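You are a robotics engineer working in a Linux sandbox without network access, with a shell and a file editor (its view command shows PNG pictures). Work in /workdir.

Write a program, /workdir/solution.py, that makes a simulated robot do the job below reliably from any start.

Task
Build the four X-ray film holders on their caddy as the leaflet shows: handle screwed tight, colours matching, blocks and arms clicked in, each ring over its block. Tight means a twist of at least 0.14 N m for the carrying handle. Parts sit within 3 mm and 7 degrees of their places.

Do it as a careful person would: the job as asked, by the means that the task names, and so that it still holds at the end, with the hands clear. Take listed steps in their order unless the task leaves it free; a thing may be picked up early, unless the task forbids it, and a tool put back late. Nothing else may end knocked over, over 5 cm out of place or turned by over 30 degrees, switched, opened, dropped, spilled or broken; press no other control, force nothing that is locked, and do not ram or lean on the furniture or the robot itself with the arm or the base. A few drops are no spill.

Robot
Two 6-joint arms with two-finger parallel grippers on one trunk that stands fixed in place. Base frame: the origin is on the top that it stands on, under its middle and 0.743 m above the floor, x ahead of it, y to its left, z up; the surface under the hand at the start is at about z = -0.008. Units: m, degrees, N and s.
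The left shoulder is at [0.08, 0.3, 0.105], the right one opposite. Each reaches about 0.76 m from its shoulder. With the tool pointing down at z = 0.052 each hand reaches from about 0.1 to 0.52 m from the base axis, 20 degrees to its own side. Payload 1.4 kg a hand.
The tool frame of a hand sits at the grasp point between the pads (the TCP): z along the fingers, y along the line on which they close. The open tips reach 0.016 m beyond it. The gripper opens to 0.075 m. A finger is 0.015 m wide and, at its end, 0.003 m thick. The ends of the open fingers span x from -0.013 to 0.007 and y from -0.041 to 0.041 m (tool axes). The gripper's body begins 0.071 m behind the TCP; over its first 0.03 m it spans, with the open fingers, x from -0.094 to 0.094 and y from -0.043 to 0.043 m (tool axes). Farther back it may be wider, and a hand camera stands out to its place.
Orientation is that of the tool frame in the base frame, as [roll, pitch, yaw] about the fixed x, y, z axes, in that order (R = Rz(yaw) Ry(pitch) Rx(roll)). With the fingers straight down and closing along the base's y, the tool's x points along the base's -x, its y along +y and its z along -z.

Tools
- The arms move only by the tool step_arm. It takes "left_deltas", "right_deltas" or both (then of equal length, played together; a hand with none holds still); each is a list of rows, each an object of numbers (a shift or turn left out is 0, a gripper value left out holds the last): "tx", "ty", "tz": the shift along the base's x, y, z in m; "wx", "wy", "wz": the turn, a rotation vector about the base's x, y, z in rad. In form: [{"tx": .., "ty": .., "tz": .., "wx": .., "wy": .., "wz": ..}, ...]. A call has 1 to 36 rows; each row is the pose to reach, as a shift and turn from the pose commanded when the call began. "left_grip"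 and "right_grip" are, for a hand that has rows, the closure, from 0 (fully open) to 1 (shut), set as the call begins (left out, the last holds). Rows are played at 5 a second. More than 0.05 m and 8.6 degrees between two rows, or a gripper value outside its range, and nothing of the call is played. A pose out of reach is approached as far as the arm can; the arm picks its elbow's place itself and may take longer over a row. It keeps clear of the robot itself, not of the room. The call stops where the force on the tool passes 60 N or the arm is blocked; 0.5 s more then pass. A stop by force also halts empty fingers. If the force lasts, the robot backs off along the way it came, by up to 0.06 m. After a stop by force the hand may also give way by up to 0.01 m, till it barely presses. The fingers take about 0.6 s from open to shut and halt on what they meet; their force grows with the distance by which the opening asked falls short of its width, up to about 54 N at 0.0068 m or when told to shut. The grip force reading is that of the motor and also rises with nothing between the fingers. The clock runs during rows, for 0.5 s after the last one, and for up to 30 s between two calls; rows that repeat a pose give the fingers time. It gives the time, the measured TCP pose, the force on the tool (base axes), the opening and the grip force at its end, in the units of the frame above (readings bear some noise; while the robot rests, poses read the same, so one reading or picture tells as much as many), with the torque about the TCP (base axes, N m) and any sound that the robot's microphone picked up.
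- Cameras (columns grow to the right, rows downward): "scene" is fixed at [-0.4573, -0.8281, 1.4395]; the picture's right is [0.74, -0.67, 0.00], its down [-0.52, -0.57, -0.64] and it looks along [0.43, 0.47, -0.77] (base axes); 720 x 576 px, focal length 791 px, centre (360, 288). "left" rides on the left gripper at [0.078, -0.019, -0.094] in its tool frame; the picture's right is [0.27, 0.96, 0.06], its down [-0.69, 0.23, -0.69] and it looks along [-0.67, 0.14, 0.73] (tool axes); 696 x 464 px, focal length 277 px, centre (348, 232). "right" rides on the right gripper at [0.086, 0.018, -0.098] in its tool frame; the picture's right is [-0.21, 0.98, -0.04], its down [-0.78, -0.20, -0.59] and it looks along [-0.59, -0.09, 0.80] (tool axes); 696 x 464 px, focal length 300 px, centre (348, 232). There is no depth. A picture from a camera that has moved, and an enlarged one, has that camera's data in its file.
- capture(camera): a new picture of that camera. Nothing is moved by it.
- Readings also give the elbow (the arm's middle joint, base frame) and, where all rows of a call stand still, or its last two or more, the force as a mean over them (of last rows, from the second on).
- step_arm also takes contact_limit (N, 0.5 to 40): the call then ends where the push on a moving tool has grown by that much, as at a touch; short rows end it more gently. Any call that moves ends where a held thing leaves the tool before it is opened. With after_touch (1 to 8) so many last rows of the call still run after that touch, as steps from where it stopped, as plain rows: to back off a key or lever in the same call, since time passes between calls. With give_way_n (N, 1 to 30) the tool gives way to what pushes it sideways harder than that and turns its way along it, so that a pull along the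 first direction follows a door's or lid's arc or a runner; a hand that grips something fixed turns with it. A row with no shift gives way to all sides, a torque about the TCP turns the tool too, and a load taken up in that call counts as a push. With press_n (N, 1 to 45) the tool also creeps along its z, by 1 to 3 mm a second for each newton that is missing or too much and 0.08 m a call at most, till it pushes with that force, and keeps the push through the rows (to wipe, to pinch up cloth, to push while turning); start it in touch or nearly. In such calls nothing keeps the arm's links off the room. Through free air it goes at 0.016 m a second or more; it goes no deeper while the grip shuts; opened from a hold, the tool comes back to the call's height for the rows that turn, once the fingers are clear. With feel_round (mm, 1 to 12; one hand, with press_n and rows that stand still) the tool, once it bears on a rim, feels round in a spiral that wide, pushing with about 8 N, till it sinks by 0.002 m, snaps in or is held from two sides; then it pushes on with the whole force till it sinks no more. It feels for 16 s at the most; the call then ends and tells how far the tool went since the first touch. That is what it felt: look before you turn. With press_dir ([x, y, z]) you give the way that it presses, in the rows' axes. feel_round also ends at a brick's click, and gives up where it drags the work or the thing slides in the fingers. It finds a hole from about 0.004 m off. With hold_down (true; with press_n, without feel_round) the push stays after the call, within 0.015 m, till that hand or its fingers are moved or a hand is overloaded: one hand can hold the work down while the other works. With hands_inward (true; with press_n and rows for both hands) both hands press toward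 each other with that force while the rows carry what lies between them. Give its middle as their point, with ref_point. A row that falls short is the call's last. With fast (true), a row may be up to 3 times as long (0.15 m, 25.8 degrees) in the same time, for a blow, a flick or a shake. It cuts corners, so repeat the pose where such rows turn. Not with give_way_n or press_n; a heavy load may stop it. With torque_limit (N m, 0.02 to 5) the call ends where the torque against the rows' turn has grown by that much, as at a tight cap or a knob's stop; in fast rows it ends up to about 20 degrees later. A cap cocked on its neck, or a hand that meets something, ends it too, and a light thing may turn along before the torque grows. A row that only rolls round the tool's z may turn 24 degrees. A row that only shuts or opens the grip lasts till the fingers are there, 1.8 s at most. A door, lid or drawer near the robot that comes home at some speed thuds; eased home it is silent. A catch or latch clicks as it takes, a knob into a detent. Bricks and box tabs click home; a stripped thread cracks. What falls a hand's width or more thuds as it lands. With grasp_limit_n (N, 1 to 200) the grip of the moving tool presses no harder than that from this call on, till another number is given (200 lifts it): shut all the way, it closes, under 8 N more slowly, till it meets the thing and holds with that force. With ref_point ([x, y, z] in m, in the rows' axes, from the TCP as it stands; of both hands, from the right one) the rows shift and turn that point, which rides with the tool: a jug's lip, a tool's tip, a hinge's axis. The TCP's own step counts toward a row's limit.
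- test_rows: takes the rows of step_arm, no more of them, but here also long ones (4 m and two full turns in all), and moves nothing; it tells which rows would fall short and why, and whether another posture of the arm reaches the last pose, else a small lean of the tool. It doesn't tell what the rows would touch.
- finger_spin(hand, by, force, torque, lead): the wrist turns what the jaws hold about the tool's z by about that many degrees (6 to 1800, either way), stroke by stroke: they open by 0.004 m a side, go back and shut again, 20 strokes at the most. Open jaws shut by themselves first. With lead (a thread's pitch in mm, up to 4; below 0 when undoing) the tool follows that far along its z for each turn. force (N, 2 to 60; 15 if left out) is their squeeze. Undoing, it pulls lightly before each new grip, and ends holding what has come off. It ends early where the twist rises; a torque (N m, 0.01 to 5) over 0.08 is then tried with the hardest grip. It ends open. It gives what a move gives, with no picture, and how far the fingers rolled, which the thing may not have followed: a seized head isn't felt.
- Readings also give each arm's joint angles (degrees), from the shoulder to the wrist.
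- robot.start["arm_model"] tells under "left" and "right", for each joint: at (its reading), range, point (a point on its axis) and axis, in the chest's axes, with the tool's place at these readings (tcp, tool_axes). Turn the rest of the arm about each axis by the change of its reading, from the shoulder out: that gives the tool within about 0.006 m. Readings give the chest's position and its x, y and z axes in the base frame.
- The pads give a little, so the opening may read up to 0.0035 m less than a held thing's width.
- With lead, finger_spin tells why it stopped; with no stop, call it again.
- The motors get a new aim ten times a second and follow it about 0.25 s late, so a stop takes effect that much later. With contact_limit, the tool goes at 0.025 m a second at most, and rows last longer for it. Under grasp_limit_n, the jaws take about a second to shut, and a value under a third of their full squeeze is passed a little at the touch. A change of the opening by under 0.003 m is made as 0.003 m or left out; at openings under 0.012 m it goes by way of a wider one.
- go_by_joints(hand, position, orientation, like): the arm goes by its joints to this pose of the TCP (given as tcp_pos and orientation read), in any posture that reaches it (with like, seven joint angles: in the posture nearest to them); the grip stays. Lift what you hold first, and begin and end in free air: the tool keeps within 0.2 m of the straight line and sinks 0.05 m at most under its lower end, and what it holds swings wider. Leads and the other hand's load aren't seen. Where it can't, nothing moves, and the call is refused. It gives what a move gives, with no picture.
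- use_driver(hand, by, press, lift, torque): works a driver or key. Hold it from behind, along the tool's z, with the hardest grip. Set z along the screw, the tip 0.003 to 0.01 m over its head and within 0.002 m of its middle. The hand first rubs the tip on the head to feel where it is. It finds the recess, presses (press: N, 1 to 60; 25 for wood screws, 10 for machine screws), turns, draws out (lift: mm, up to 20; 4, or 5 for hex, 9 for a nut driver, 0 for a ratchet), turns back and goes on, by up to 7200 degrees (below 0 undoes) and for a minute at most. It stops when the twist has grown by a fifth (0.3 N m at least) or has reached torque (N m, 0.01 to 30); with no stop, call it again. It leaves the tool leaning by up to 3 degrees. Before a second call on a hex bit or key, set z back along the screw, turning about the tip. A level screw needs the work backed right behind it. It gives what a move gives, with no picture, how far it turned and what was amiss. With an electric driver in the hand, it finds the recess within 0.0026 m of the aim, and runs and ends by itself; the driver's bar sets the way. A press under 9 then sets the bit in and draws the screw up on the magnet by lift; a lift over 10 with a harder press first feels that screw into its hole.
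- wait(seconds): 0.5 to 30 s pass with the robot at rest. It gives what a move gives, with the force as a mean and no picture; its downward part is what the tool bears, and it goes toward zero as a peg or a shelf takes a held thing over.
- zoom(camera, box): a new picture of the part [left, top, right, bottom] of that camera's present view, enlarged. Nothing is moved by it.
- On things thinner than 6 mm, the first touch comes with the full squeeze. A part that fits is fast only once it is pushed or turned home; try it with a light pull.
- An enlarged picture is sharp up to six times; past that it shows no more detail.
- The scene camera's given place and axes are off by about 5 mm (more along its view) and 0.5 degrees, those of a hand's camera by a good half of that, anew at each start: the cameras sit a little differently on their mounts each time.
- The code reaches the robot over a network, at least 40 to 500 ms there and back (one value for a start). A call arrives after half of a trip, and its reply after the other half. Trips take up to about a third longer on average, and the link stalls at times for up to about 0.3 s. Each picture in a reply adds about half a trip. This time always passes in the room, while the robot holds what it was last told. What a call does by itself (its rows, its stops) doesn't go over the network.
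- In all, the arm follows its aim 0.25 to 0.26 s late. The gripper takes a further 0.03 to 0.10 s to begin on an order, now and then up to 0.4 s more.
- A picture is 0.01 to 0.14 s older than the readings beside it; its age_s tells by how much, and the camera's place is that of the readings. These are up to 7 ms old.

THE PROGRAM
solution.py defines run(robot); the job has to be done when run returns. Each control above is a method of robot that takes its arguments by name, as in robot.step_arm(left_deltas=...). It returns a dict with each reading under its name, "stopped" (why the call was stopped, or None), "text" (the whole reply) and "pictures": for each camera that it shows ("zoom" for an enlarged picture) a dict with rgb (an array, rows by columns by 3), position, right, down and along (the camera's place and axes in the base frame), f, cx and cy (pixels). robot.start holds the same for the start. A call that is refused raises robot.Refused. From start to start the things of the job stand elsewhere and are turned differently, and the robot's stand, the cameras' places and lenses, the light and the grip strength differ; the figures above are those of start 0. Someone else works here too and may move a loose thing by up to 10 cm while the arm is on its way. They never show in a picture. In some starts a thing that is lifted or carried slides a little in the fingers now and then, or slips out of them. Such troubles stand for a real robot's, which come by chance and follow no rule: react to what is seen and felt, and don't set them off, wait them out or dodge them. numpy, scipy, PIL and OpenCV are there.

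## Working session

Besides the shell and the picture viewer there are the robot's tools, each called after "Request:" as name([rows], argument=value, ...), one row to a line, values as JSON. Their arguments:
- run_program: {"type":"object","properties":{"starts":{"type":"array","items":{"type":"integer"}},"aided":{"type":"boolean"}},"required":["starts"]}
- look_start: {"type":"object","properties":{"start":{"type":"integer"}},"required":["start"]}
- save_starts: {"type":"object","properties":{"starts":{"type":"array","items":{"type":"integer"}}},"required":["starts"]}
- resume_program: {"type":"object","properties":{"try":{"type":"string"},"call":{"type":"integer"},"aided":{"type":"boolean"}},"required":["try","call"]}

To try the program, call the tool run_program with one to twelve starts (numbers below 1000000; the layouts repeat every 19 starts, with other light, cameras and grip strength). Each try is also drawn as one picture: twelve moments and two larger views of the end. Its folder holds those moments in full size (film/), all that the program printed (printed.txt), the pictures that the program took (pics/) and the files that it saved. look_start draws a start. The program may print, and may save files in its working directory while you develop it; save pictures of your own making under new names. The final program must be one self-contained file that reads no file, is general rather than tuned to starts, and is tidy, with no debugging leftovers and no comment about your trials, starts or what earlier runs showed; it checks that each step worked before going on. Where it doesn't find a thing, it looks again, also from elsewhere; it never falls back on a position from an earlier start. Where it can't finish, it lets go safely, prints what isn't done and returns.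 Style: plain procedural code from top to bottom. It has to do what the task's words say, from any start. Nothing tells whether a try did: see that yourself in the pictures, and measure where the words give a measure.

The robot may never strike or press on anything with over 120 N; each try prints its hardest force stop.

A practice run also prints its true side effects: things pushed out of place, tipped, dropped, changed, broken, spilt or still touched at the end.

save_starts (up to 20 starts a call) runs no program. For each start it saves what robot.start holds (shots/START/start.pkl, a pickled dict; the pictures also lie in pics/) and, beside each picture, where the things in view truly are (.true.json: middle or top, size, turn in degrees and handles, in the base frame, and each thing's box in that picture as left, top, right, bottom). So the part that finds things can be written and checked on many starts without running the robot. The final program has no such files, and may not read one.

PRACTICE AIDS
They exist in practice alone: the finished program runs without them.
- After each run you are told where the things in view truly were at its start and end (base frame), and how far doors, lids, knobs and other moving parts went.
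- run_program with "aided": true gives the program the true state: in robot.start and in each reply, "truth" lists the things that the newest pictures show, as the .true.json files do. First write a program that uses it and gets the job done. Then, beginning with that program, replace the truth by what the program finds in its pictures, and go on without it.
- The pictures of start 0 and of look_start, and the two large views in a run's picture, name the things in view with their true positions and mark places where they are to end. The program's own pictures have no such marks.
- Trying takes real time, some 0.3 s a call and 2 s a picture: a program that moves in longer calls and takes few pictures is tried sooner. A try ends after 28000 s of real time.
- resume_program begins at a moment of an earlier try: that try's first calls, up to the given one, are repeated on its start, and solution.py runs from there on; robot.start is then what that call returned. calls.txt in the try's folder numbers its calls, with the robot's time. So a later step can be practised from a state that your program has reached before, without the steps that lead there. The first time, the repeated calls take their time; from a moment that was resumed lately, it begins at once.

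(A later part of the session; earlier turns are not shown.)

```bash
cd /workdir/dev; cat src/85_touch.py src/88_check.py src/90_steps.py
```

```text
# ---------------------------------------------------------------- fine moves

RUN_UP = 18 * MM
EASING = (0.6, 1, 1, 0.7, 0.45, 0.3, 0.2, 0.1, 0)
SIDE_STEP = np.array([1.1, 0, 0, 0, 1.7, 1.7]) * DEG
DEAD_BAND = np.array([0.42, 0.2, 0.65, 0.55, 0.5, 0.35]) * DEG
STIFFNESS = np.array([80, 80, 80, 10, 10, 10])       # N m per radian


def reach(hand, T):
    q, room = postures(hand, T)
    if room.min() < -2 * DEG:
        raise Setback("the %s arm can't reach that far" % hand)
    return q


def run_up(hand, goal):
    """A joint step up and aside from a posture, to the side with the most room."""
    J = jacobian(hand, goal)
    steps = SIDE_STEP * np.array(list(itertools.product((1, -1), [0], [0], [0], (1, -1), (1, -1))))
    sway = norm(steps @ J[:3].T)
    steps = steps + np.linalg.solve(J, [0, 0, RUN_UP, 0, 0, 0])
    gaps = clearance(hand, goal + steps, tool_balls(hand, S[hand]["opening"]), in_the_way(hand))
    fits = joint_room(hand, goal + steps - S[hand]["offsets"]) > 0
    return steps[np.argmax(np.minimum(gaps, 8 * MM) - 0.3 * sway + fits)]


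def line_up(hand, T, point, tolerance, bias=None):
    """Comes down to a pose, with friction holding each joint on a known side, until a point of the tool is over its place."""
    goal = reach(hand, T)
    step = run_up(hand, goal)
    bias = np.zeros(6) if bias is None else bias
    for attempt in range(5):
        aim = goal + bias - DEAD_BAND * np.clip(step / DEG, -1, 1)
        play_in_air(hand, paced(hand, [aim + step], 0.012)[:-1] + [aim + share * step for share in EASING[1:]])
        miss = place(tool_pose(hand), point) - place(T, point)
        print("   line", miss * 1000, (aim - S[hand]["q"]) / DEG, step / DEG)
        bias += (goal - S[hand]["q"]) / (1.4 + 0.5 * attempt)
        if norm(miss[:2]) < tolerance * (1 + attempt / 4):
            break


def shift(hand, vector, step=3 * MM):
    """Moves the command along a straight line."""
    shares = np.linspace(0, 1, int(norm(vector) / step) + 2)[1:]
    shares = np.r_[shares[:-1], 1 - shares[0] / 2, 1]
    if not play(hand, reach(hand, pose(np.outer(shares, vector)) @ forward(hand, commanded(hand)))):
        raise Setback("the %s arm did not get where it was sent" % hand)


def set_jaws(hand, opening, **options):
    return play(hand, [commanded(hand)] * 2, opening, **options)


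def strain(hand, q, force, point):
    """How far the command has to lie from a posture for a point of the tool to push down with a force."""
    T = forward(hand, q)
    wrench = np.r_[-force * Z, np.cross(place(T, point) - T[:3, 3], -force * Z)]
    return jacobian(hand, q).T @ wrench / STIFFNESS


def push(hand, force, point, rows=6):
    """Pushes straight down on what the tool rests on."""
    aim = S[hand]["q"] + strain(hand, S[hand]["q"], force, point)
    return play(hand, list(np.linspace(commanded(hand), aim, rows + 1)[1:]) + [aim])


def press_home(hand, point, forces=(12, 22, 30, 37, 43, 48)):
    """Pushes harder and harder until a click is heard. Tells whether it was."""
    start = S[hand]["q"]
    for force in forces:
        if S["clicked"] or norm((tool_pose(hand) - forward(hand, start))[:3, 3]) > 22 * MM or not push(hand, force, point):
            break
        print("   push", force, offset(tool_pose(hand), forward(hand, start)) * U6, S["reply"][hand + "_wrist_force"])
    play(hand, np.linspace(commanded(hand), start, 6)[1:])
    return S["clicked"]


# ---------------------------------------------------------------- close looks

def lose(part):
    part.update(T=None, last=part["T"])


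def look_again(hand, part, usually_shown=0.55):
    """The pose of a loose part, from a close look at where it was."""
    lose(part)
    was, body = part["last"], part["body"]
    close = photograph(hand, place(was, body["points"]), 14 * MM)
    views = [(close, screens_for(hand))]
    T, score, _ = best_fit(views, body, [was], 6 * MM, usually_shown=usually_shown)
    if score < 0.85:
        starts = [T, *scattered(was, 12)]
        if part["colour"]:
            mask = unexplained(close, part["colour"])
            for contour in sorted(patches(mask), key=len)[-2:]:
                if sight_line(close, contour.mean(0))[2] < -0.3:
                    starts += list(guesses(close, mask, contour, part, part["turns"], 4)[0])
        T, score, _ = best_fit(views, body, starts, 7 * MM, usually_shown=usually_shown)
    if score < 0.55:
        raise Setback("the %s is not where it was" % part["name"])
    part["T"] = settled(part, T)
    return T


def mounted_parts():
    return [t for t in S["things"].values() if t.get("mounted")]


def work_body():
    """The caddy with all that is mounted on it, as one body."""
    names = [part["name"] for part in mounted_parts()]
    if S.get("work", {}).get("names") != names:
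        solids = [(tone, place(seat_on_caddy(part["kind"], part["colour"]), points))
                  for part in mounted_parts() if part["kind"] != "ring" for tone, points in part["solids"]]
        S["work"] = dict(shape(caddy_solids() + solids, S["scale"]), names=names)
    return S["work"]


def find_work(hand, pictures):
    """Corrects the place of the caddy, and of all on it, to what the hand's camera sees from here."""
    caddy, body = S["things"]["caddy"], work_body()
    screens = screens_for(hand, ["caddy"] + body["names"])
    views = [(picture, screens) for picture in pictures]
    height = S["things"]["board"]["T"][2, 3] + CADDY_THICK * S["scale"] * MM
    level = pose([*caddy["T"][:2, 3], height]) @ turn(Z, np.arctan2(caddy["T"][1, 0], caddy["T"][0, 0]))
    T, share, _ = fit(views, body, level, 3 * MM, [2 * MM, 2 * MM, 0.5 * MM, 0.1 * DEG, 0.1 * DEG, DEG])
    print("   work", offset(T, level) * U6, "%.2f" % share)
    caddy["lost"] = share < 0.6
    if caddy["lost"]:
        raise Setback("the caddy is not where it was")
    caddy["T"] = T
    for part in mounted_parts():
        part["T"] = seat_of(part)


def search_work():
    """Looks for the caddy from well above."""
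    caddy, body, views = S["things"]["caddy"], work_body(), []
    own = ["caddy"] + body["names"]
    keep_above(0.16)
    try:
        for hand in sorted(HANDS, key=lambda h: -effort(S[h]["q"], resting_posture(h))) * 2:
            if go_and_see(hand, caddy["T"][None, :3, 3], (0.28, 0.38), (45, 90), views, own):
                wide = photograph(hand)
                views.append((wide, screens_for(hand, own)))
                tries = [caddy["T"]] + [search_caddy(wide, caddy["T"], 0.11, swing * DEG) for swing in (30, 180)]
                T, share, _ = max((fit(views[-1:], body, T, 8 * MM, [0.03] * 3 + [0.2] * 3) for T in tries), key=lambda f: f[1])
                if share > 0.65:
                    caddy["T"] = T
                    return find_work(hand, [photograph(hand, place(T, body["points"]), 5 * MM)])
    finally:
        keep_above(None)
    raise Setback("the caddy was not found")


def find_stand(hand, pictures, name):
    stand = S["things"][name]
    screens = screens_for(hand, [name])
    T, share, _ = fit([(picture, screens) for picture in pictures], stand["body"], stand["T"], 3 * MM,
                      [2 * MM, 2 * MM, 0.7 * MM, 0.1 * DEG, 0.1 * DEG, 0.3 * DEG])
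    print("   stand", offset(T, stand["T"]) * U6, "%.2f" % share)
    return (T if share > 0.5 else stand["T"]) @ stand["quarter"]


def find_in_hand(hand, part, picture):
    """Corrects how a part lies in the fingers, between which it may have slid and turned."""
    T, body = held_pose(hand), part["body"]
    views = [(picture, screens_for(hand, [part["name"]]))]
    for count in (2, 40, 60):
        slides = DICE.normal(size=(count, 6)) * [5 * MM, 0, 6 * MM, 0, DEG * count / 5, 0]
        starts = [T, *(tool_pose(hand) @ nudged(pose(), slides) @ part["in_hand"])]
        T, score, _ = best_fit(views, body, starts, 5 * MM, [4 * MM] * 3 + [5 * DEG] * 3, 0.5)
        share = likeness(views, body, T, 0.25)
        if share > 0.85:
            break
    print("   hand", offset(inv(tool_pose(hand)) @ T, part["in_hand"]) * U6, "%.2f %.2f" % (score, share), count)
    if share < 0.5:
        raise Setback("the %s is not seen in the fingers" % part["name"])
    part["in_hand"] = inv(tool_pose(hand)) @ T


def take_aim(hand, part, stand, part_too=True):
    """The pose that a held part has to reach, from pictures that show both it and its seat or stand."""
    seat = S["things"][stand]["T"] if stand else seat_of(part)
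    points = np.r_[place(tool_pose(hand) @ part["in_hand"], part["body"]["points"]), [seat[:3, 3]]]
    pictures = [photograph(hand, points, 14 * MM), photograph(hand)]
    if part_too:
        find_in_hand(hand, part, pictures[0])
    if stand:
        seat = find_stand(hand, pictures, stand)
        overlay(pictures[0], [(part["body"], tool_pose(hand) @ part["in_hand"]), (S["things"][stand]["body"], seat @ inv(S["things"][stand]["quarter"]))], screens_for(hand, list(S["things"])), part["name"])
        return seat
    find_work(hand, pictures)
    overlay(pictures[0], [(part["body"], tool_pose(hand) @ part["in_hand"]), (work_body(), S["things"]["caddy"]["T"])], screens_for(hand, list(S["things"])), part["name"])
    return seat_of(part)


# ---------------------------------------------------------------- handling the parts

def held_pose(hand):
    return tool_pose(hand) @ S[hand]["held"]["in_hand"]


def check_grip(hand):
    part = S[hand]["held"]
    if not -4.5 * MM < S[hand]["opening"] - part["width"] < 2.5 * MM:
        raise Setback("the %s is not in the fingers as it should be" % part["name"])


def check_room(hand, T, opening, part):
    if clearance(hand, reach(hand, T)[None], tool_balls(hand, opening), in_the_way(hand, [part["name"]]))[0] < -1.5 * MM:
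        raise Setback("there is no room for the hand at the %s" % part["name"])


def take_hold(hand, part, grasp, width):
    take_turn(hand)
    planned = part["T"] @ grasp
    backs, ups = np.array([(25, 20), (15, 24), (30, 10), (0, 24)]).T * MM
    q, room = postures(hand, pose(np.outer(ups, way_out(planned))) @ planned @ pose(np.outer(backs, -Z)))
    gaps = clearance(hand, np.nan_to_num(q), tool_balls(hand, width + 2 * SPARE), in_the_way(hand))
    travel(hand, q[np.argmax(np.minimum(gaps, TRAVEL_GAP) + (room > DEG))], width + 2 * SPARE)
    seen = look_again(hand, part)
    T = seen @ grasp
    print("   seen", offset(T, planned) * U6, 'open %.1f %.1f' % (S[hand]["opening"] * 1000, (width + 2 * SPARE) * 1000))
    if norm(offset(T, planned) * [1, 1, 1, 0.05, 0.05, 0.05]) > 9 * MM:
        raise Setback("the %s lies otherwise than it did" % part["name"])
    check_room(hand, part["T"] @ grasp, width + 2 * SPARE, part)
    out = way_out(T)
    line_up(hand, pose(14 * MM * out) @ T, 8 * MM * Z, 1.2 * MM)
    for _ in range(3):
        left = (tool_pose(hand) - T)[:3, 3] @ out
        if left > 0.7 * MM:
            shift(hand, -left * out)
            print("   down", offset(tool_pose(hand), T) * U6)
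    set_jaws(hand, 0, grasp_limit_n=200)
    print("   shut", offset(tool_pose(hand), T) * U6, 'open %.1f %.1f' % (S[hand]["opening"] * 1000, width * 1000))
    slide = offset(inv(tool_pose(hand)) @ T, pose()) * [1, 0, 1, 0, 1, 0]
    part.update(T=None, width=width, in_hand=nudged(pose(), slide) @ inv(grasp))
    S[hand]["held"] = part
    check_grip(hand)


def carry_over(hand, T, height):
    """Carries the held part to a height above a pose."""
    travel(hand, reach(hand, raised(T, height) @ inv(S[hand]["held"]["in_hand"])))
    check_grip(hand)


def let_go(hand, rise):
    """Opens the fingers a little and lifts them clear."""
    part = S[hand]["held"]
    play(hand, [S[hand]["q"]] * 2)
    part["T"], S[hand]["held"] = held_pose(hand), None
    set_jaws(hand, part["width"] + 2 * SPARE)
    back_off(hand, moving_balls(hand), rise)


def put_down(hand, part, release, rest):
    carry_over(hand, release, HOVER)
    find_in_hand(hand, part, photograph(hand, place(held_pose(hand), part["body"]["points"]), 14 * MM))
    line_up(hand, raised(release, 6 * MM) @ inv(part["in_hand"]), 8 * MM * Z, 3 * MM)
    shift(hand, (release[2, 3] - held_pose(hand)[2, 3]) * Z)
    print("   put", offset(held_pose(hand), release) * U6)
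    let_go(hand, HOVER)
    part["T"] = rest


def sweep(part):
    """Pushes a part along the floor with the shut fingers."""
    hand, T, way = plan_sweep(part)
    print("  sweep", hand, T[:3, 3] * 1000, way * 1000, T[:3, 2])
    take_turn(hand)
    travel(hand, reach(hand, raised(T, 1.5 * HOVER)), SHUT)
    line_up(hand, raised(T, 14 * MM), 8 * MM * Z, 2 * MM)
    part.update(T=None, last=pose(0.7 * way) @ part["T"])
    for vector in ((T - tool_pose(hand))[2, 3] * Z, way, -0.1 * way):
        shift(hand, vector, 4 * MM)
    back_off(hand, moving_balls(hand), 2 * HOVER)


def height_over(hand, seat):
    nose = nose_of(S[hand]["held"])
    return place(held_pose(hand), nose)[2] - place(seat, nose)[2]


def insert(hand, part, stand=""):
    """Lowers a held part into its seat or into a stand. Returns the pose at which it is home."""
    entry, nose, bias = entry_of(part), nose_of(part), np.zeros(6)
    seat = S["things"][stand]["T"] @ S["things"][stand]["quarter"] if stand else seat_of(part)
    for aside in np.array([(0, 0, 0), (0, 0, 0), (1.5, 0, 0), (-1.5, 0, 0), (0, 1.5, 0), (0, -1.5, 0)]) * MM:
        carry_over(hand, seat, entry + HOVER)
        seat = take_aim(hand, part, stand)
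        check_room(hand, seat @ inv(part["in_hand"]), part["width"] + 2 * SPARE, part)
        for _ in range(3):
            over = pose(aside + (entry + 4 * MM) * Z) @ seat
            line_up(hand, over @ inv(part["in_hand"]), place(part["in_hand"], nose), 0.6 * MM, bias)
            # This low, the handle's foot mirrors the caddy and a block merges with its pocket.
            seat = take_aim(hand, part, stand, part["kind"] in ("arm", "ring"))
            miss = place(held_pose(hand), nose) - place(seat, nose) - aside
            print("   miss", miss * 1000, offset(held_pose(hand), seat)[3:] / DEG)
            if norm(miss[:2]) < 0.9 * MM:
                break
        shift(hand, -(miss[2] - entry + min(entry, 12 * MM) + 3 * MM) * Z, 2 * MM)
        print("   in", offset(held_pose(hand), seat) * U6, S["reply"][hand + "_wrist_force"])
        if height_over(hand, seat) < entry - 2 * MM:
            return seat
        shift(hand, (entry + HOVER - place(forward(hand, commanded(hand)) @ part["in_hand"] - seat, nose)[2]) * Z, 5 * MM)
    raise Setback("the %s did not go in" % part["name"])


def lower_home(hand, seat):
    """Slides a part that has entered its seat on down, with a light push at the end."""
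    for _ in range(3):
        if height_over(hand, seat) > 1.5 * MM and S["reply"][hand + "_wrist_force"][2] < 12:
            shift(hand, -(height_over(hand, seat) + 2 * MM) * Z)
            print("   low", offset(held_pose(hand), seat) * U6, S["reply"][hand + "_wrist_force"])


def press_with_tips(part):
    """Presses a block or an arm home with the shut fingers. Tells whether it clicked."""
    hand, pressing, edge = plan_press(part)
    take_turn(hand)
    travel(hand, reach(hand, raised(part["T"] @ pressing, HOVER)), SHUT)
    find_work(hand, [photograph(hand)])
    line_up(hand, raised(seat_of(part) @ pressing, 8 * MM), edge, 1.2 * MM)
    S["clicked"] = False
    shift(hand, -12 * MM * Z, 2 * MM)
    print("   tips", offset(tool_pose(hand), seat_of(part) @ pressing) * U6, S["reply"][hand + "_wrist_force"])
    clicked = press_home(hand, edge)
    back_off(hand, moving_balls(hand), HOVER)
    return clicked
```

```bash
cd /workdir/dev; cat src/92_screw.py src/95_main.py; cat mk d_common.py d_full.py d_tail.py
```

```text
# ---------------------------------------------------------------- screwing

STROKE_STEP = 7.5 * DEG
TIGHT = 0.14         # N m
SCREW_PUSH = 5       # N


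def round_stud(T, angles):
    stud = pose(S["things"]["caddy"]["T"][:3, 3])
    return stud @ turn(Z, angles) @ inv(stud) @ T


def free_arc(hand, T, sense, opening):
    """The postures through which the tool can swing round the stud from a pose, in one sense."""
    q, room = postures(hand, round_stud(T, sense * STROKE_STEP * np.arange(33)))
    gaps = clearance(hand, np.nan_to_num(q), tool_balls(hand, opening), in_the_way(hand, ["handle"]))
    return q[:1 + ((room > 3 * DEG) & (gaps > 6 * MM))[1:].cumprod().sum()]


def led(hand, q, force):
    """Commands that take the arm along postures against its friction while it pushes down."""
    lead = DEAD_BAND * np.clip(np.diff(q, axis=0) / (0.3 * DEG), -1, 1)
    return q[1:] + lead + [strain(hand, posture, force, np.zeros(3)) for posture in q[1:]]


def withstands(hand, twist):
    """Turns on by a few degrees with the hardest grip. Tells whether the twist rose to the given one."""
    T = tool_pose(hand)
    for angle in np.array([2, 4, 6.5, 9]) * DEG:
        aim = led(hand, postures(hand, round_stud(T, np.array([0, -angle])))[0], SCREW_PUSH)[0]
        if np.isnan(aim).any() or not play(hand, [aim] * 3, 0, grasp_limit_n=200):
            break
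        print("   twist", angle / DEG, S["reply"][hand + "_torque"][2], twist, offset(tool_pose(hand), T) * U6)
        if S["reply"][hand + "_torque"][2] > twist:
            return True
    return False


def screw_tight(hand, part):
    """Turns the handle on stroke by stroke, until it withstands well over the twist asked for."""
    T, wide = tool_pose(hand), part["width"] + 16 * MM
    idle, turned = [0.1], 0.0
    for _ in range(30):
        set_jaws(hand, 0, grasp_limit_n=36)
        check_grip(hand)
        q = free_arc(hand, T, -1, wide)
        friction = np.clip(np.median(idle), 0.08, 0.2)
        ran_free = len(q) < 2 or play(hand, led(hand, q, SCREW_PUSH), torque_limit=1.2 * TIGHT)
        steps = effort(q, S[hand]["q"]).argmin()
        turned += steps * STROKE_STEP
        print("   stroke", steps, len(q) - 1, round(turned / DEG), S["reply"][hand + "_torque"][2], S["reply"][hand + "_wrist_force"], S[hand]["opening"])
        if ran_free and S["reply"][hand + "_torque"][2] < friction + 0.1:
            idle.append(S["reply"][hand + "_torque"][2])
        elif withstands(hand, friction + 1.8 * TIGHT):
            print("   tight", round(turned / DEG), friction, S["reply"][hand + "_torque"][2])
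            return
        play(hand, [S[hand]["q"]] * 2, wide)
        T = pose(place(on_caddy(0, 0, KNOB), 1.5 * MM * Z), forward(hand, q[steps])[:3, :3]) @ pose(-KNOB_PINCH * MM)
        q = free_arc(hand, T, 1, wide)
        if len(q) < 3 or turned > 2600 * DEG:
            break
        play(hand, led(hand, q, 0))
        T = forward(hand, q[-1])
        if abs(T[2, 3] - tool_pose(hand)[2, 3]) > 2 * MM:
            shift(hand, (T[2, 3] - tool_pose(hand)[2, 3]) * Z)
    raise Setback("the handle did not get tight")


# ---------------------------------------------------------------- the job

def search_for(part):
    """Looks for a part: where it last was, in its seat if it was close to that, and then all over the table."""
    spots, views = table_spots(0.03), []
    likely = [part["last"]] if "last" in part else []
    last = place(likely[0], part["body"]["middle"]) if likely else S["things"]["board"]["T"][:3, 3]
    if likely and 4 * MM < norm((likely[0] - seat_of(part))[:3, 3]) < 0.1:
        likely = [seat_of(part)] + likely
    interest = 0.02 + np.exp(-(norm((spots - last)[:, :2]) / 0.12) ** 2)
    keep_above(0.145 if part["kind"] == "handle" else 0.05)
    try:
        for look in range(-len(likely), 16):
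            if look < 0:
                inspect(part, likely[look])
            else:
                survey(nearer_hand(last) if look % 8 < 4 else OTHER[nearer_hand(last)], spots, interest, 1, views, look > 0)
            if part["kind"] == "handle" and look > 0 and look % 2:
                near = [spot for spot in table_spots(0.005) if norm((spot - last)[:2]) < 0.15 + 0.02 * look]
                find_handle(views[-4:], np.array(near), [pose()] if look < 3 else [*part["lying"], *spun(part["lying"][1:2], 6)])
            if part["T"] is not None:
                return
    finally:
        keep_above(None)
    raise Setback("the %s was not found" % part["name"])


def in_its_seat(part, T):
    seat = seat_of(part)
    miss = place(T, nose_of(part)) - place(seat, nose_of(part))
    angle = norm(T[:3, 2] - seat[:3, 2]) if part["kind"] == "handle" else norm(offset(T, seat)[3:])
    return norm(miss[:2]) < 3.5 * MM and miss[2] < (7 if part["kind"] == "handle" else 3.5) * MM and angle < 10 * DEG


def mount(hand, part):
    """Puts a held part on its seat, makes it fast if that can be done as it is held, and lets go."""
    S["clicked"] = False
    seat = insert(hand, part)
    if part["kind"] == "handle":
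        screw_tight(hand, part)
    else:
        lower_home(hand, seat)
    if part["kind"] == "block":
        press_home(hand, 3 * MM * Z)
    if part["kind"] == "arm":
        press_home(hand, 3 * MM * Z, (8, 13))
    part["fast"] = S["clicked"] or part["kind"] in ("handle", "ring")
    let_go(hand, entry_of(part) + HOVER)
    part["T"] = seat_of(part)
    if part["kind"] == "handle":
        find_work(hand, [photograph(hand)])
    if part["kind"] in ("arm", "ring"):
        look_again(hand, part, 0.4)
        print("   seat", offset(part["T"], seat_of(part)) * U6)


def screw_on(part):
    """Takes hold of the handle where it already sits on the stud, and tightens it."""
    costs = mounting_costs(part)
    if np.isinf(costs).all():
        raise Setback("the handle can't be held on its stud")
    h, g = np.unravel_index((costs + DICE.uniform(0, 0.3, costs.shape)).argmin(), costs.shape)
    part["T"] = pose(part["T"][:3, 3], seat_of(part)[:3, :3])
    take_hold(HANDS[h], part, part["grasps"][0][g], part["grasps"][1][g])
    screw_tight(HANDS[h], part)
    let_go(HANDS[h], HOVER)
    part.update(fast=True, T=seat_of(part))


def find_new_way(part):
    """Looks closely at a part that can't be taken as it seems to lie, and pushes it elsewhere if that doesn't help."""
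    tried, part["failures"] = len(part["failures"]), []
    lose(part)
    inspect(part, part["last"])
    if part["T"] is not None and (tried or plan_move(part) is None):
        sweep(part)


def move_on(part):
    """Makes the next move of a part toward its seat."""
    move = plan_move(part) if len(part["failures"]) < 3 else None
    if move is None:
        return find_new_way(part)
    hand, grasp, width, stop = move
    print("  plan", hand, gdesc(part, grasp, width, stop))
    part["failures"].append((hand, grasp))
    take_hold(hand, part, grasp, width)
    shift(hand, (HOVER + entry_of(part) * (part["kind"] == "arm")) * Z, 6 * MM)
    check_grip(hand)
    if stop is None:
        mount(hand, part)
    elif stop["stand"]:
        S["things"][stop["stand"]]["quarter"] = inv(S["things"][stop["stand"]]["T"]) @ stop["release"]
        lower_home(hand, insert(hand, part, stop["stand"]))
        let_go(hand, entry_of(part) + HOVER)
        part["T"] = stop["rest"]
    else:
        put_down(hand, part, stop["release"], stop["rest"])
    part["failures"].pop()


def free_hands():
    """After a setback: puts down what a hand still holds, notes what it has lost, and lifts it clear."""
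    for hand in HANDS:
        part = S[hand]["held"]
        if part and 2 * MM < S[hand]["opening"] and S["reply"][hand + "_grasp_force"] > 10:
            try:
                part["width"] = S[hand]["opening"] + MM
                if in_its_seat(part, held_pose(hand)):
                    part["fast"] = S["clicked"] and part["kind"] != "handle"
                    let_go(hand, HOVER)
                else:
                    back_off(hand, moving_balls(hand), HOVER)
                    put_down(hand, part, *plan_release(hand, part))
            except Setback as setback:
                print(setback)
        if S[hand]["held"]:
            part.update(T=None, last=held_pose(hand))
            S[hand]["held"] = None
        if S[hand]["opening"] > 2 * MM and S["reply"][hand + "_grasp_force"] > 10:
            set_jaws(hand, S[hand]["opening"] + 2 * SPARE)
        back_off(hand, moving_balls(hand))


def fit_part(part):
    """Brings a part to its seat and makes it fast. Tells whether that worked."""
    presses = 0
    for _ in range(20):
        checkpoint(part["name"])
        try:
            if S["things"]["caddy"]["lost"]:
                search_work()
            if part["T"] is None:
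                search_for(part)
            if not in_its_seat(part, part["T"]) or presses == 2 and not part["fast"]:
                presses = 0
                move_on(part)
            elif part["fast"] or part["kind"] == "ring":
                part.update(mounted=True, T=seat_of(part))
                return True
            elif part["kind"] == "handle":
                screw_on(part)
            else:
                part["fast"] = press_with_tips(part)
                presses += 1
        except Setback as setback:
            print("SETBACK", setback)
            free_hands()
    return False


def build():
    for name in ORDER:
        print(name)
        if not S["things"][name]["mounted"] and not fit_part(S["things"][name]):
            raise Setback("the %s could not be fitted" % name)


def run(robot):
    set_up(robot)
    try:
        take_stock()
        build()
    except Setback as setback:
        print("Not done:", setback)
    for hand in HANDS:
        park(hand)
#!/bin/sh
cd /workdir/dev; if [ -n "$1" ]; then cat src/*.py d_common.py $1 d_tail.py > ../solution.py; else cat src/*.py > ../solution.py; fi; python3 -m py_compile ../solution.py
# ---- dev only
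import pickle,time,builtins,sys,os,traceback
_out=open('log.txt','w');_t0=time.time();U6=np.repeat([1000,57.3],3);np.set_printoptions(precision=2,suppress=True,linewidth=220)
def print(*a): builtins.print('%4.0f %4.0f %3d'%(time.time()-_t0,S.get('reply',{}).get('clock',0),S.get('calls',0)),*a,file=_out,flush=True)
_prep=prepared
def prepared(shot,cam):
    p=_prep(shot,cam);p['rgb']=shot['rgb'];p['n']=S.get('calls',0);return p
def overlay(pic,items,screens,tag):
    im=pic['rgb'][:,:,::-1].copy()
    for k,(body,T) in enumerate(items):
        i,o,c=outline(pic,body,T,screens+[(b,t,0.0) for j,(b,t) in enumerate(items) if j!=k],700)
        for u in project(pic,place(T,body['at'][i]))[0]: cv2.circle(im,(int(u[0]*8),int(u[1]*8)),7,(255,0,255),-1,cv2.LINE_AA,3)
    t='%d %s'%(pic['n'],tag);cv2.putText(im,t,(4,18),0,0.6,(0,0,0),3,cv2.LINE_AA);cv2.putText(im,t,(4,18),0,0.6,(0,255,255),1,cv2.LINE_AA)
    os.makedirs('ov',exist_ok=True);cv2.imwrite('ov/%04d.jpg'%pic['n'],im)
class Counted:
    def __init__(s,r): s.r=r;s.start=r.start;s.Refused=r.Refused
    def __getattr__(s,n):
        def f(**k):
            S['calls']=S.get('calls',0)+1;r=getattr(s.r,n)(**k)
            if n=='step_arm':
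                h='left' if 'left_deltas' in k else 'right';row=k[h+'_deltas'][-1]
                cmd=inverse(h,S[h]['base']@inv(S[h]['nominal base'])@nudged(pose_as_read(h,S[h]['command']),list(row.values())))
                _rec.append((S['calls'],h,cmd,read_joints(h,r),np.r_[r[h+'_wrist_force'],r[h+'_torque']],r[h+'_opening'],k.get(h+'_grip'),r[h+'_grasp_force']));pickle.dump(_rec,open('rec.pkl','wb'))
                extra={a:b for a,b in r.items() if not a.startswith(('left','right','chest','clock','text','pictures','truth','stops so')) and b}
                for a,b in extra.items(): print('   !!',str({a:b})[:110])
                if 'out of reach' in r['text']: print('   !!',r['text'].split('the arm can:')[1][:110])
                open('texts.txt','a').write('== %d\n%s\n'%(S['calls'],r['text']))
            if n=='go_by_joints': print('   sync',k['hand'])
            if n in('capture','zoom'):
                if r.get('heard'): print('   !! heard in picture call',r['heard'])
                h=k['camera'];S.setdefault('cams',{})[S['calls']]=(h,S[h]['q'],lens(h)['camera'],S[h]['opening']);_cams[S['calls']]=S['cams'][S['calls']]+(S[h]['held'] and (S[h]['held']['name'],S[h]['held']['in_hand']),{n:t['T'] for n,t in S['things'].items()});pickle.dump(_cams,open('cams.pkl','wb'))
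            return r
        return f
def checkpoint(tag):
    pickle.dump({k:v for k,v in S.items() if k!='robot'},open('S_%04d_%s.pkl'%(S['calls'],tag.replace(' ','_')),'wb'))
_bf=best_fit
def best_fit(views,body,starts,*a,**k):
    r=_bf(views,body,starts,*a,**k);n=[t['name'] for t in S['things'].values() if t['body'] is body]
    if len(a)<3: print('  fit',n,'%.2f %.2f'%r[1:],r[0][:3,3]*1000,'up',r[0][2,:3]);overlay(views[0][0],[(body,r[0])],views[0][1],'%s %.2f %.2f'%(n,r[1],r[2]))
    return r
_cal=calibrate
def calibrate(*a):
    r=_cal(*a);print('  cal',len(a[0]),r[0][:3,3]*1000,'%.4f %.1f'%r[1:]);return r
def compare(st):
    import json
    tr={t['name']:t for c in ('scene','left','right') for t in json.load(open(f'/workdir/shots/{st}/pics/000_{c}.true.json'))['things']}
    c=tr['holder caddy'];s=tr['film holder work board']['size'][0]/.8;G=pose(c['centre'][:2]+[c['foot_top_z'][0]+.015*s])@turn(Z,(c['yaw']+90)*DEG)@inv(S['things']['caddy']['T'])
    print('scale',s,S['scale'])
    for n,t in tr.items():
        k=n.replace('aiming ','').replace('bite ','').replace('carrying ','');p=S['things'].get(k)
        if p and 'kind' in p: print(k,None if p['T'] is None else ((place(G@p['T'],p['body']['middle'])-t['centre'])*1000,round(np.arccos(p['T'][2,2])/DEG),t['tilt']))
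_rec=[];_cams={}
def resume(robot,f):
    import glob
    S.update(pickle.load(open(glob.glob('/workdir/runs/'+f)[0],'rb')));S['robot']=Counted(robot);S.setdefault('clicked',False)
    keep={n:dict(t) for n,t in S['things'].items()};make_parts()
    for n,t in S['things'].items():
        for k in ('mounted','in_hand','width','last','fast'):
            if k in keep[n]: t[k]=keep[n][k]
    for h in HANDS:
        if S[h]['held']: S[h]['held']=S['things'][S[h]['held']['name']]
def gdesc(p,G,w,stop):
    to=seat_of(p) if stop is None else stop['release'];L=lambda T:-np.arcsin((T@G)[2,0])/DEG
    return 'w%.0f lean %+.0f>%+.0f %s [%.1f %.1f|%.1f %.1f]'%(w/S['scale']*1000,L(p['T']),L(to),'SEAT' if stop is None else stop['stand'] or 'tbl(%d,%d,t%d)'%(*to[:2,3]*100,norm(offset(to,stop['rest'])[3:])/DEG+.5),*S['dev'][:4])
def main(robot):
    _real_run(Counted(robot))
_real_run=run
_ts=take_stock
def take_stock():
    _ts();checkpoint('stock');print('missing',[p['name'] for p in missing_parts()])
_fh=free_hands;_sb=[]
def free_hands():
    _sb.append((S['reply']['clock'],len(mounted_parts())))
    same=[t for t,n in _sb if n==_sb[-1][1]]
    if len(same)>7 or same[-1]-same[0]>450: raise RuntimeError('dev stop')
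    _fh()
_run=globals().get('main') or run
def run(robot):
    try: _run(robot)
    except Exception: print(traceback.format_exc(limit=-3));builtins.print('CRASH')
```

```bash
cd /workdir/dev; cat sub.py rp.py; cat chk sb lg pic show
```

```text
def sub(f,a,b):
    f='/workdir/dev/'+f;s=open(f).read();assert s.count(a)==1,(f,s.count(a),a);open(f,'w').write(s.replace(a,b))
def cut(f,a,b,new):
    f='/workdir/dev/'+f;s=open(f).read();i=s.index(a);j=s.index(b,i) if b else len(s);open(f,'w').write(s[:i]+new+s[j:])
# replay helpers: load_run(dir, checkpoint tag) -> sets S, returns {call: picture record}; get(P,n) -> picture, sets arm, held part and things' poses
exec(open('/workdir/dev/dv.py').read())
U=np.repeat([1000,57.3],3)
def load_run(d,which=-1):
    d='/workdir/runs/'+d;cps=sorted(glob.glob(d+'/S_*.pkl'))
    cams=pickle.load(open(d+'/cams.pkl','rb')) if os.path.exists(d+'/cams.pkl') else pickle.load(open(cps[-1],'rb'))['cams']
    S.clear();S.update(pickle.load(open(cps[which] if isinstance(which,int) else [c for c in cps if which in c][0],'rb')))
    fs=sorted((f for f in glob.glob(d+'/pics/*.png') if '/000_' not in f),key=lambda f:int(f.split('/')[-1].split('_')[0]))
    return {n:(f,)+cams[n] for n,f in zip(sorted(cams)[-len(fs):],fs)}
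def get(P,n):
    f,h,q,cam,op=P[n][:5];p=load_png(f);p.update(camera=cam,h=h,n=n,wide='zoom' not in f);S[h].update(q=q,opening=op);S[OTHER[h]]['q']=resting_posture(OTHER[h])
    if len(P[n])>5:
        held,Ts=P[n][5:];S[OTHER[h]]['held']=None;S[h]['held']=held and S['things'][held[0]]
        if held: S[h]['held']['in_hand']=held[1]
        for k,T in Ts.items(): S['things'][k]['T']=T
    return p
#!/bin/sh
# short outcome of runs: snaps, mounted, clock
for d in /workdir/runs/$1*; do echo "$(basename $d) snaps $(grep -c "heard.*snap" $d/log.txt) plans $(grep -c ' plan ' $d/log.txt) setbacks $(grep -c SETBACK $d/log.txt) last: $(grep -E '^ *[0-9]+ +[0-9]+ +[0-9]+ (handle|[a-z]+ (block|arm|ring))$' $d/log.txt | tail -n1 | tr -s ' ')"; done
#!/bin/sh
# setbacks of runs
for d in /workdir/runs/$1*; do echo "# $(basename $d) $(tail -n1 $d/log.txt | cut -c1-14)"; grep -E 'SETBACK|!!|tight|loose|missing \[.+\]|Error|Not done|^ *[0-9]+ +[0-9]+ +[0-9]+ (the|no|there) ' $d/log.txt | grep -v -E "\{'heard': 'snap'|\{'stops so" | sed -E 's/^ *[0-9]+ +[0-9]+ +//; s/SETBACK /S:/; s/the //g' | tr -s ' ' | cut -c1-90 | awk '{c=$1;$1="";if($0==p){printf ",%s",c}else{printf "\n%s @%s",$0,c};p=$0}END{print ""}' | tail -n +2; done
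#!/bin/sh
# lg RUN [from to] : compact log ; with range: full detail
f=/workdir/runs/$1/log.txt
if [ -n "$2" ]; then grep -v "{'stops so" $f | cut -c6-200 | tr -s ' ' | awk -v a=$2 -v b=$3 '$2>=a && $2<=b' | sed -E 's/^ *[0-9]+ //' ; else cut -c6-170 $f | grep -v -E ' (line|work|hand|down|seen|fit|cal|push|shut|miss|low|stand|put|stroke|twist|in) [\[0-9]' | grep -v -E "heard': 'snap|stops so" | tr -s ' '; fi
#!/usr/bin/env python3
# pic RUN call... -> file names of the pictures taken at those calls (overlay if there is one, raw with suffix r)
import sys,os,glob
d='/workdir/runs/'+sys.argv[1]
calls=[int(l.split()[0]) for l in open(d+'/calls.txt') if l.split() and l.split()[0].isdigit() and l.split()[-1] in('capture','zoom')]
fs=sorted([f for f in glob.glob(d+'/pics/*.png') if not os.path.basename(f).startswith('000_')],key=lambda f:int(os.path.basename(f).split('_')[0]))
m=dict(zip(calls[-len(fs):],fs))
for c in sys.argv[2:]:
    n=int(c.rstrip('r'));o=d+'/ov/%04d.jpg'%n
    print(o if os.path.exists(o) and not c.endswith('r') else m[n])
#!/bin/sh
# show cols scale RUN calls...
c=$1;s=$2;shift;shift; python3 /workdir/dev/mont.py /tmp/m.png $c $s $(/workdir/dev/pic "$@")
```

```bash
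cd /workdir/dev; ls ../runs | tail -12; ./sb 028; grep -E "twist|stroke|tight" ../runs/028_start2/log.txt | tail -25
```

```text
024_start2
024_start3
024_start4
025_start0
026_start0
027_start0
028_start0
028_start1
028_start2
028_start6
028_start7
028_start8
# 028_start0 1733 1377 612 
 !! {'stopped': 'stopped in row 14 (left hand): torque grew by amount asked; commanded @151
 !! {'stopped': 'stopped in row 3 (left hand): torque grew by amount asked; commanded p @160
 tight 1628 0.08 0.54 @164
 S:blue block lies otherwise than it did @234
# 028_start1 1787 1395 727 
 !! {'stopped': 'stopped in row 11 (left hand): torque grew by amount asked; commanded p @85
 !! {'stopped': 'stopped in row 5 (left hand): torque grew by amount asked; commanded p @145
 tight 1515 0.08 0.6 @148
 !! {'stopped': 'stopped in row 7 (right hand): arm was blocked; commanded pose is now @173
 S:blue block lies otherwise than it did @269
 S:green arm is not where it was @428
 S:red ring is not seen in fingers @678
 red ring is not seen in fingers @681
# 028_start2 1653 1270 649 
 !! {'stopped': 'stopped in row 3 (left hand): torque grew by amount asked; commanded p @150
 S:handle did not get tight @156
 !! {'stopped': 'stopped in row 3 (left hand): torque grew by amount asked; commanded p @168
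 tight 7 0.1 0.53 @172
# 028_start6 1974 1578 726 
 !! {'stopped': 'stopped in row 16 (left hand): torque grew by amount asked; commanded p @86
 !! {'stopped': 'stopped in row 3 (left hand): torque grew by amount asked; commanded p @121
 S:handle did not get tight @127
 !! {'stopped': 'stopped in row 3 (left hand): torque grew by amount asked; commanded p @139
 tight 7 0.1 0.65 @143
 S:blue block lies otherwise than it did @231
 !! {'stopped': 'stopped in row 1 (left hand): force on tool passed its limit at 60 N ( @254
 S:blue block lies otherwise than it did @266
 S:caddy is not where it was @638
# 028_start7 
 S:left arm did not get where it was sent @103
 there is no place to put handle down @104
 S:handle was not found @156,215,273,327
 len(same)>7 or same[-1]-same[0]>450: raise RuntimeError('dev stop') @if
 dev stop @RuntimeError:
# 028_start8 
 !! {'stopped': 'stopped in row 16 (left hand): torque grew by amount asked; commanded @134
 tight 1290 0.08 0.49 @137
 S:there is no room for hand at yellow arm @313
 S:no clear way for left arm @351
 S:green ring is not where it was @624,661
 S:green ring was not found @700,740,780,820,860
 len(same)>7 or same[-1]-same[0]>450: raise RuntimeError('dev stop') @if
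 dev stop @RuntimeError:
 176  186 105    stroke 16 16 120 0.01 [-2.1, 2.3, 0.9] 0.0267
 198  202 110    stroke 24 24 300 0.05 [-1.2, 0.7, 3.9] 0.0269
 221  218 115    stroke 24 24 480 0.06 [-4.6, 2.0, 0.1] 0.0269
 246  235 120    stroke 24 24 660 0.02 [-4.8, 1.6, 1.0] 0.0269
 270  251 125    stroke 24 24 840 0.04 [-5.2, 2.7, 0.7] 0.0269
 291  266 130    stroke 24 24 1020 0.08 [-0.9, 0.4, 2.6] 0.0269
 314  282 135    stroke 24 24 1200 0.06 [-6.1, 3.1, 0.3] 0.0269
 336  298 140    stroke 24 24 1380 0.05 [-3.1, 2.2, 3.2] 0.0269
 357  313 145    stroke 24 24 1560 0.12 [-5.3, 2.5, 1.1] 0.0269
 369  325 151    stroke 0 24 1560 -0.04 [0.3, -0.5, 1.0] 0.0269
 372  326 152    twist 2.0 0.09 0.3320000000000001 [-0.04 -0.17 -0.39  0.12  0.12 -1.42]
 374  327 153    twist 4.0 0.18 0.3320000000000001 [-0.27 -0.33 -0.49  0.16  0.26 -2.99]
 377  328 154    twist 6.5 0.19 0.3320000000000001 [-0.42  0.15 -0.64  0.07  0.23 -5.83]
 379  330 155    twist 9.0 0.2 0.3320000000000001 [-0.35 -0.1  -0.71  0.06  0.31 -8.05]
 380  330 156 SETBACK the handle did not get tight
 402  350 169    stroke 1 16 7 -0.03 [-0.1, -0.8, 0.6] 0.0267
 404  351 170    twist 2.0 0.19 0.3520000000000001 [-0.37  0.14 -0.61  0.02  0.04 -1.11]
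 407  353 171    twist 4.0 0.19 0.3520000000000001 [ 0.08  0.89 -0.9  -0.01  0.07 -2.94]
 409  354 172    twist 6.5 0.53 0.3520000000000001 [ 0.12  1.12 -0.96 -0.03  0.07 -4.08]
 409  354 172    tight 7 0.1 0.53
```

```bash
cd /workdir/dev; for s in 0 1 6 8; do echo "== $s"; grep -E "twist|stroke|tight" ../runs/028_start$s/log.txt | tail -12 | cut -c11-140 | sed 's/0000000000*1//' | tr -s ' '; done; ./lg 028_start7 85 106; grep -i -A3 -E "handle" ../runs/028_start2/printed.txt | head -20
```

```text
== 0
141 stroke 21 21 1380 0.07 [-3.4, 1.9, 2.0] 0.0259
146 stroke 21 21 1538 0.07 [-1.5, 1.5, 4.5] 0.0261
152 stroke 12 21 1628 0.01 [0.3, 0.1, -0.2] 0.0261
153 twist 2.0 0.14 0.332 [-0.03 0.58 -0.53 0.17 0.06 -1.18]
154 twist 4.0 0.19 0.332 [ 0.05 0.58 -0.57 0.17 0.07 -3.05]
155 twist 6.5 0.22 0.332 [ 0.24 0.77 -0.47 0.07 0.02 -5.38]
156 twist 9.0 0.2 0.332 [ 0.33 0.74 -0.53 0.14 0.03 -7.75]
161 stroke 0 21 1628 0.06 [1.2, -0.6, -0.9] 0.026
162 twist 2.0 0.19 0.332 [-0.08 0.26 -0.58 0.2 0.2 -1.33]
163 twist 4.0 0.23 0.332 [-0.66 -0.22 -0.78 0.27 0.16 -3.13]
164 twist 6.5 0.54 0.332 [-0.25 0.58 -1.12 -0.12 -0.03 -4.05]
164 tight 1628 0.08 0.54
== 1
105 stroke 19 19 495 0.1 [-3.4, 2.9, 2.9] 0.0251
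110 stroke 19 19 637 0.05 [-3.3, 4.3, 1.6] 0.0251
115 stroke 19 19 780 0.05 [-5.4, 2.8, 2.0] 0.0251
120 stroke 19 19 922 0.05 [-3.8, 2.3, 2.3] 0.0251
125 stroke 19 19 1065 0.09 [-5.7, 4.2, 0.2] 0.0251
130 stroke 19 19 1207 0.08 [-1.1, 0.8, 3.7] 0.0251
135 stroke 19 19 1350 0.04 [-5.2, 4.2, 0.6] 0.0247
140 stroke 19 19 1492 0.14 [-3.2, 3.5, 2.3] 0.0251
146 stroke 3 19 1515 0.04 [-0.3, -0.6, -1.1] 0.0251
147 twist 2.0 0.3 0.332 [-1.14 -0.52 -0.82 -0.11 0.04 -1.02]
148 twist 4.0 0.6 0.332 [-0.16 0.12 -1.24 -0.12 0.07 -1.25]
148 tight 1515 0.08 0.6
== 6
116 stroke 30 30 1237 0.13 [-3.7, 2.2, -0.1] 0.0256
122 stroke 1 30 1245 -0.04 [-0.1, 0.3, -0.8] 0.0256
123 twist 2.0 0.13 0.342 [ 0.08 0.1 -0.71 0.07 0.04 -1.25]
124 twist 4.0 0.17 0.342 [ 0.12 0.28 -1.03 -0. 0.06 -3.06]
125 twist 6.5 0.16 0.342 [-0.51 -0.21 -0.95 0.02 0.02 -5.42]
126 twist 9.0 0.24 0.342 [-0.19 0.18 -1.08 -0.04 -0.06 -7.76]
127 SETBACK the handle did not get tight
140 stroke 1 19 7 0.05 [0.6, -0.5, -1.9] 0.0254
141 twist 2.0 0.23 0.352 [-0.46 -0.05 -1.13 -0.01 0.18 -1.31]
142 twist 4.0 0.31 0.352 [-0.5 -0.14 -1.31 0.08 0.17 -2.49]
143 twist 6.5 0.65 0.352 [-1.6 0.82 -1.29 -0.03 0.16 -3.71]
143 tight 7 0.1 0.65
== 8
106 stroke 18 18 135 0.07 [0.3, 0.4, 2.8] 0.0258
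110 stroke 28 28 345 0.05 [-2.1, 0.0, 2.0] 0.0258
115 stroke 28 28 555 0.1 [0.5, 0.0, 4.1] 0.0258
120 stroke 28 28 765 0.08 [-3.1, -0.3, 4.1] 0.0258
125 stroke 28 28 975 0.07 [0.3, -0.5, 1.6] 0.0258
129 stroke 28 28 1185 0.1 [-1.2, 0.7, 1.9] 0.0258
135 stroke 14 28 1290 0.0 [-1.1, 0.0, 0.4] 0.0258
136 twist 2.0 0.25 0.332 [-0.03 0.41 -0.49 -0.01 0.11 -0.84]
137 twist 4.0 0.49 0.332 [-0.13 0.19 -0.49 0. 0.11 -1.01]
137 tight 1290 0.08 0.49
85 cal 10 [351.98 10.35 11.25] 0.9709 2.3
85 missing []
85 handle
85 plan left w28 lean +23>+23 SEAT [0.0 1.0|0.0 1.0]
87 fit ['handle'] 0.93 0.00 [389.6 151.43 -1.46] up [ 0.01 -0. 1. ]
87 seen [ 2.22 2.82 -0.27 -0.79 0.07 1.87] open 36.0 36.2
88 line [-0.48 -0.59 0.95] [-0.39 0.2 0.54 -0.44 0.65 0.55] [ 1.11 0.17 -4.3 4.14 -1.7 -1.69]
89 down [-0.85 -0.32 -0.67 -0.14 -0.01 -0.03]
90 shut [-1.05 -0.34 -0.68 -0.03 0. -0.1 ] open 26.0 27.2
94 hand [ 7.04 -3.01 2.12 1.06 8.71 -3.63] 0.84 0.84 60
94 work [-0.95 0.24 0.05 -0.01 0. 0. ] 0.99
95 line [-2.15 0.94 4.71] [-0.36 0.44 1.05 -1.38 0.63 0.35] [ 1.13 0.41 -4.64 4.22 -1.71 -1.67]
96 line [-1.26 -2.76 4.62] [-0.16 0.65 1.44 -1.49 0.83 0.25] [ 1.13 0.41 -4.64 4.22 -1.71 -1.67]
97 line [ 0.24 -1.57 4.93] [-0.16 1.24 1.13 -1.18 0.76 0.14] [ 1.13 0.41 -4.64 4.22 -1.71 -1.67]
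98 line [-1.03 0.91 4.68] [-0.24 1.29 1.56 -1.93 0.83 0.12] [ 1.13 0.41 -4.64 4.22 -1.71 -1.67]
99 line [-0.42 1.76 4.49] [-0.29 1.25 1.93 -2.39 0.69 0.2 ] [ 1.13 0.41 -4.64 4.22 -1.71 -1.67]
101 work [ 0.93 1.28 -0.65 0.01 0.05 0.09] 0.98
101 miss [-1.36 0.48 19.87] [ 0.01 -0.11 -0. ]
103 sync left
103 SETBACK the left arm did not get where it was sent
104 there is no place to put the handle down
```

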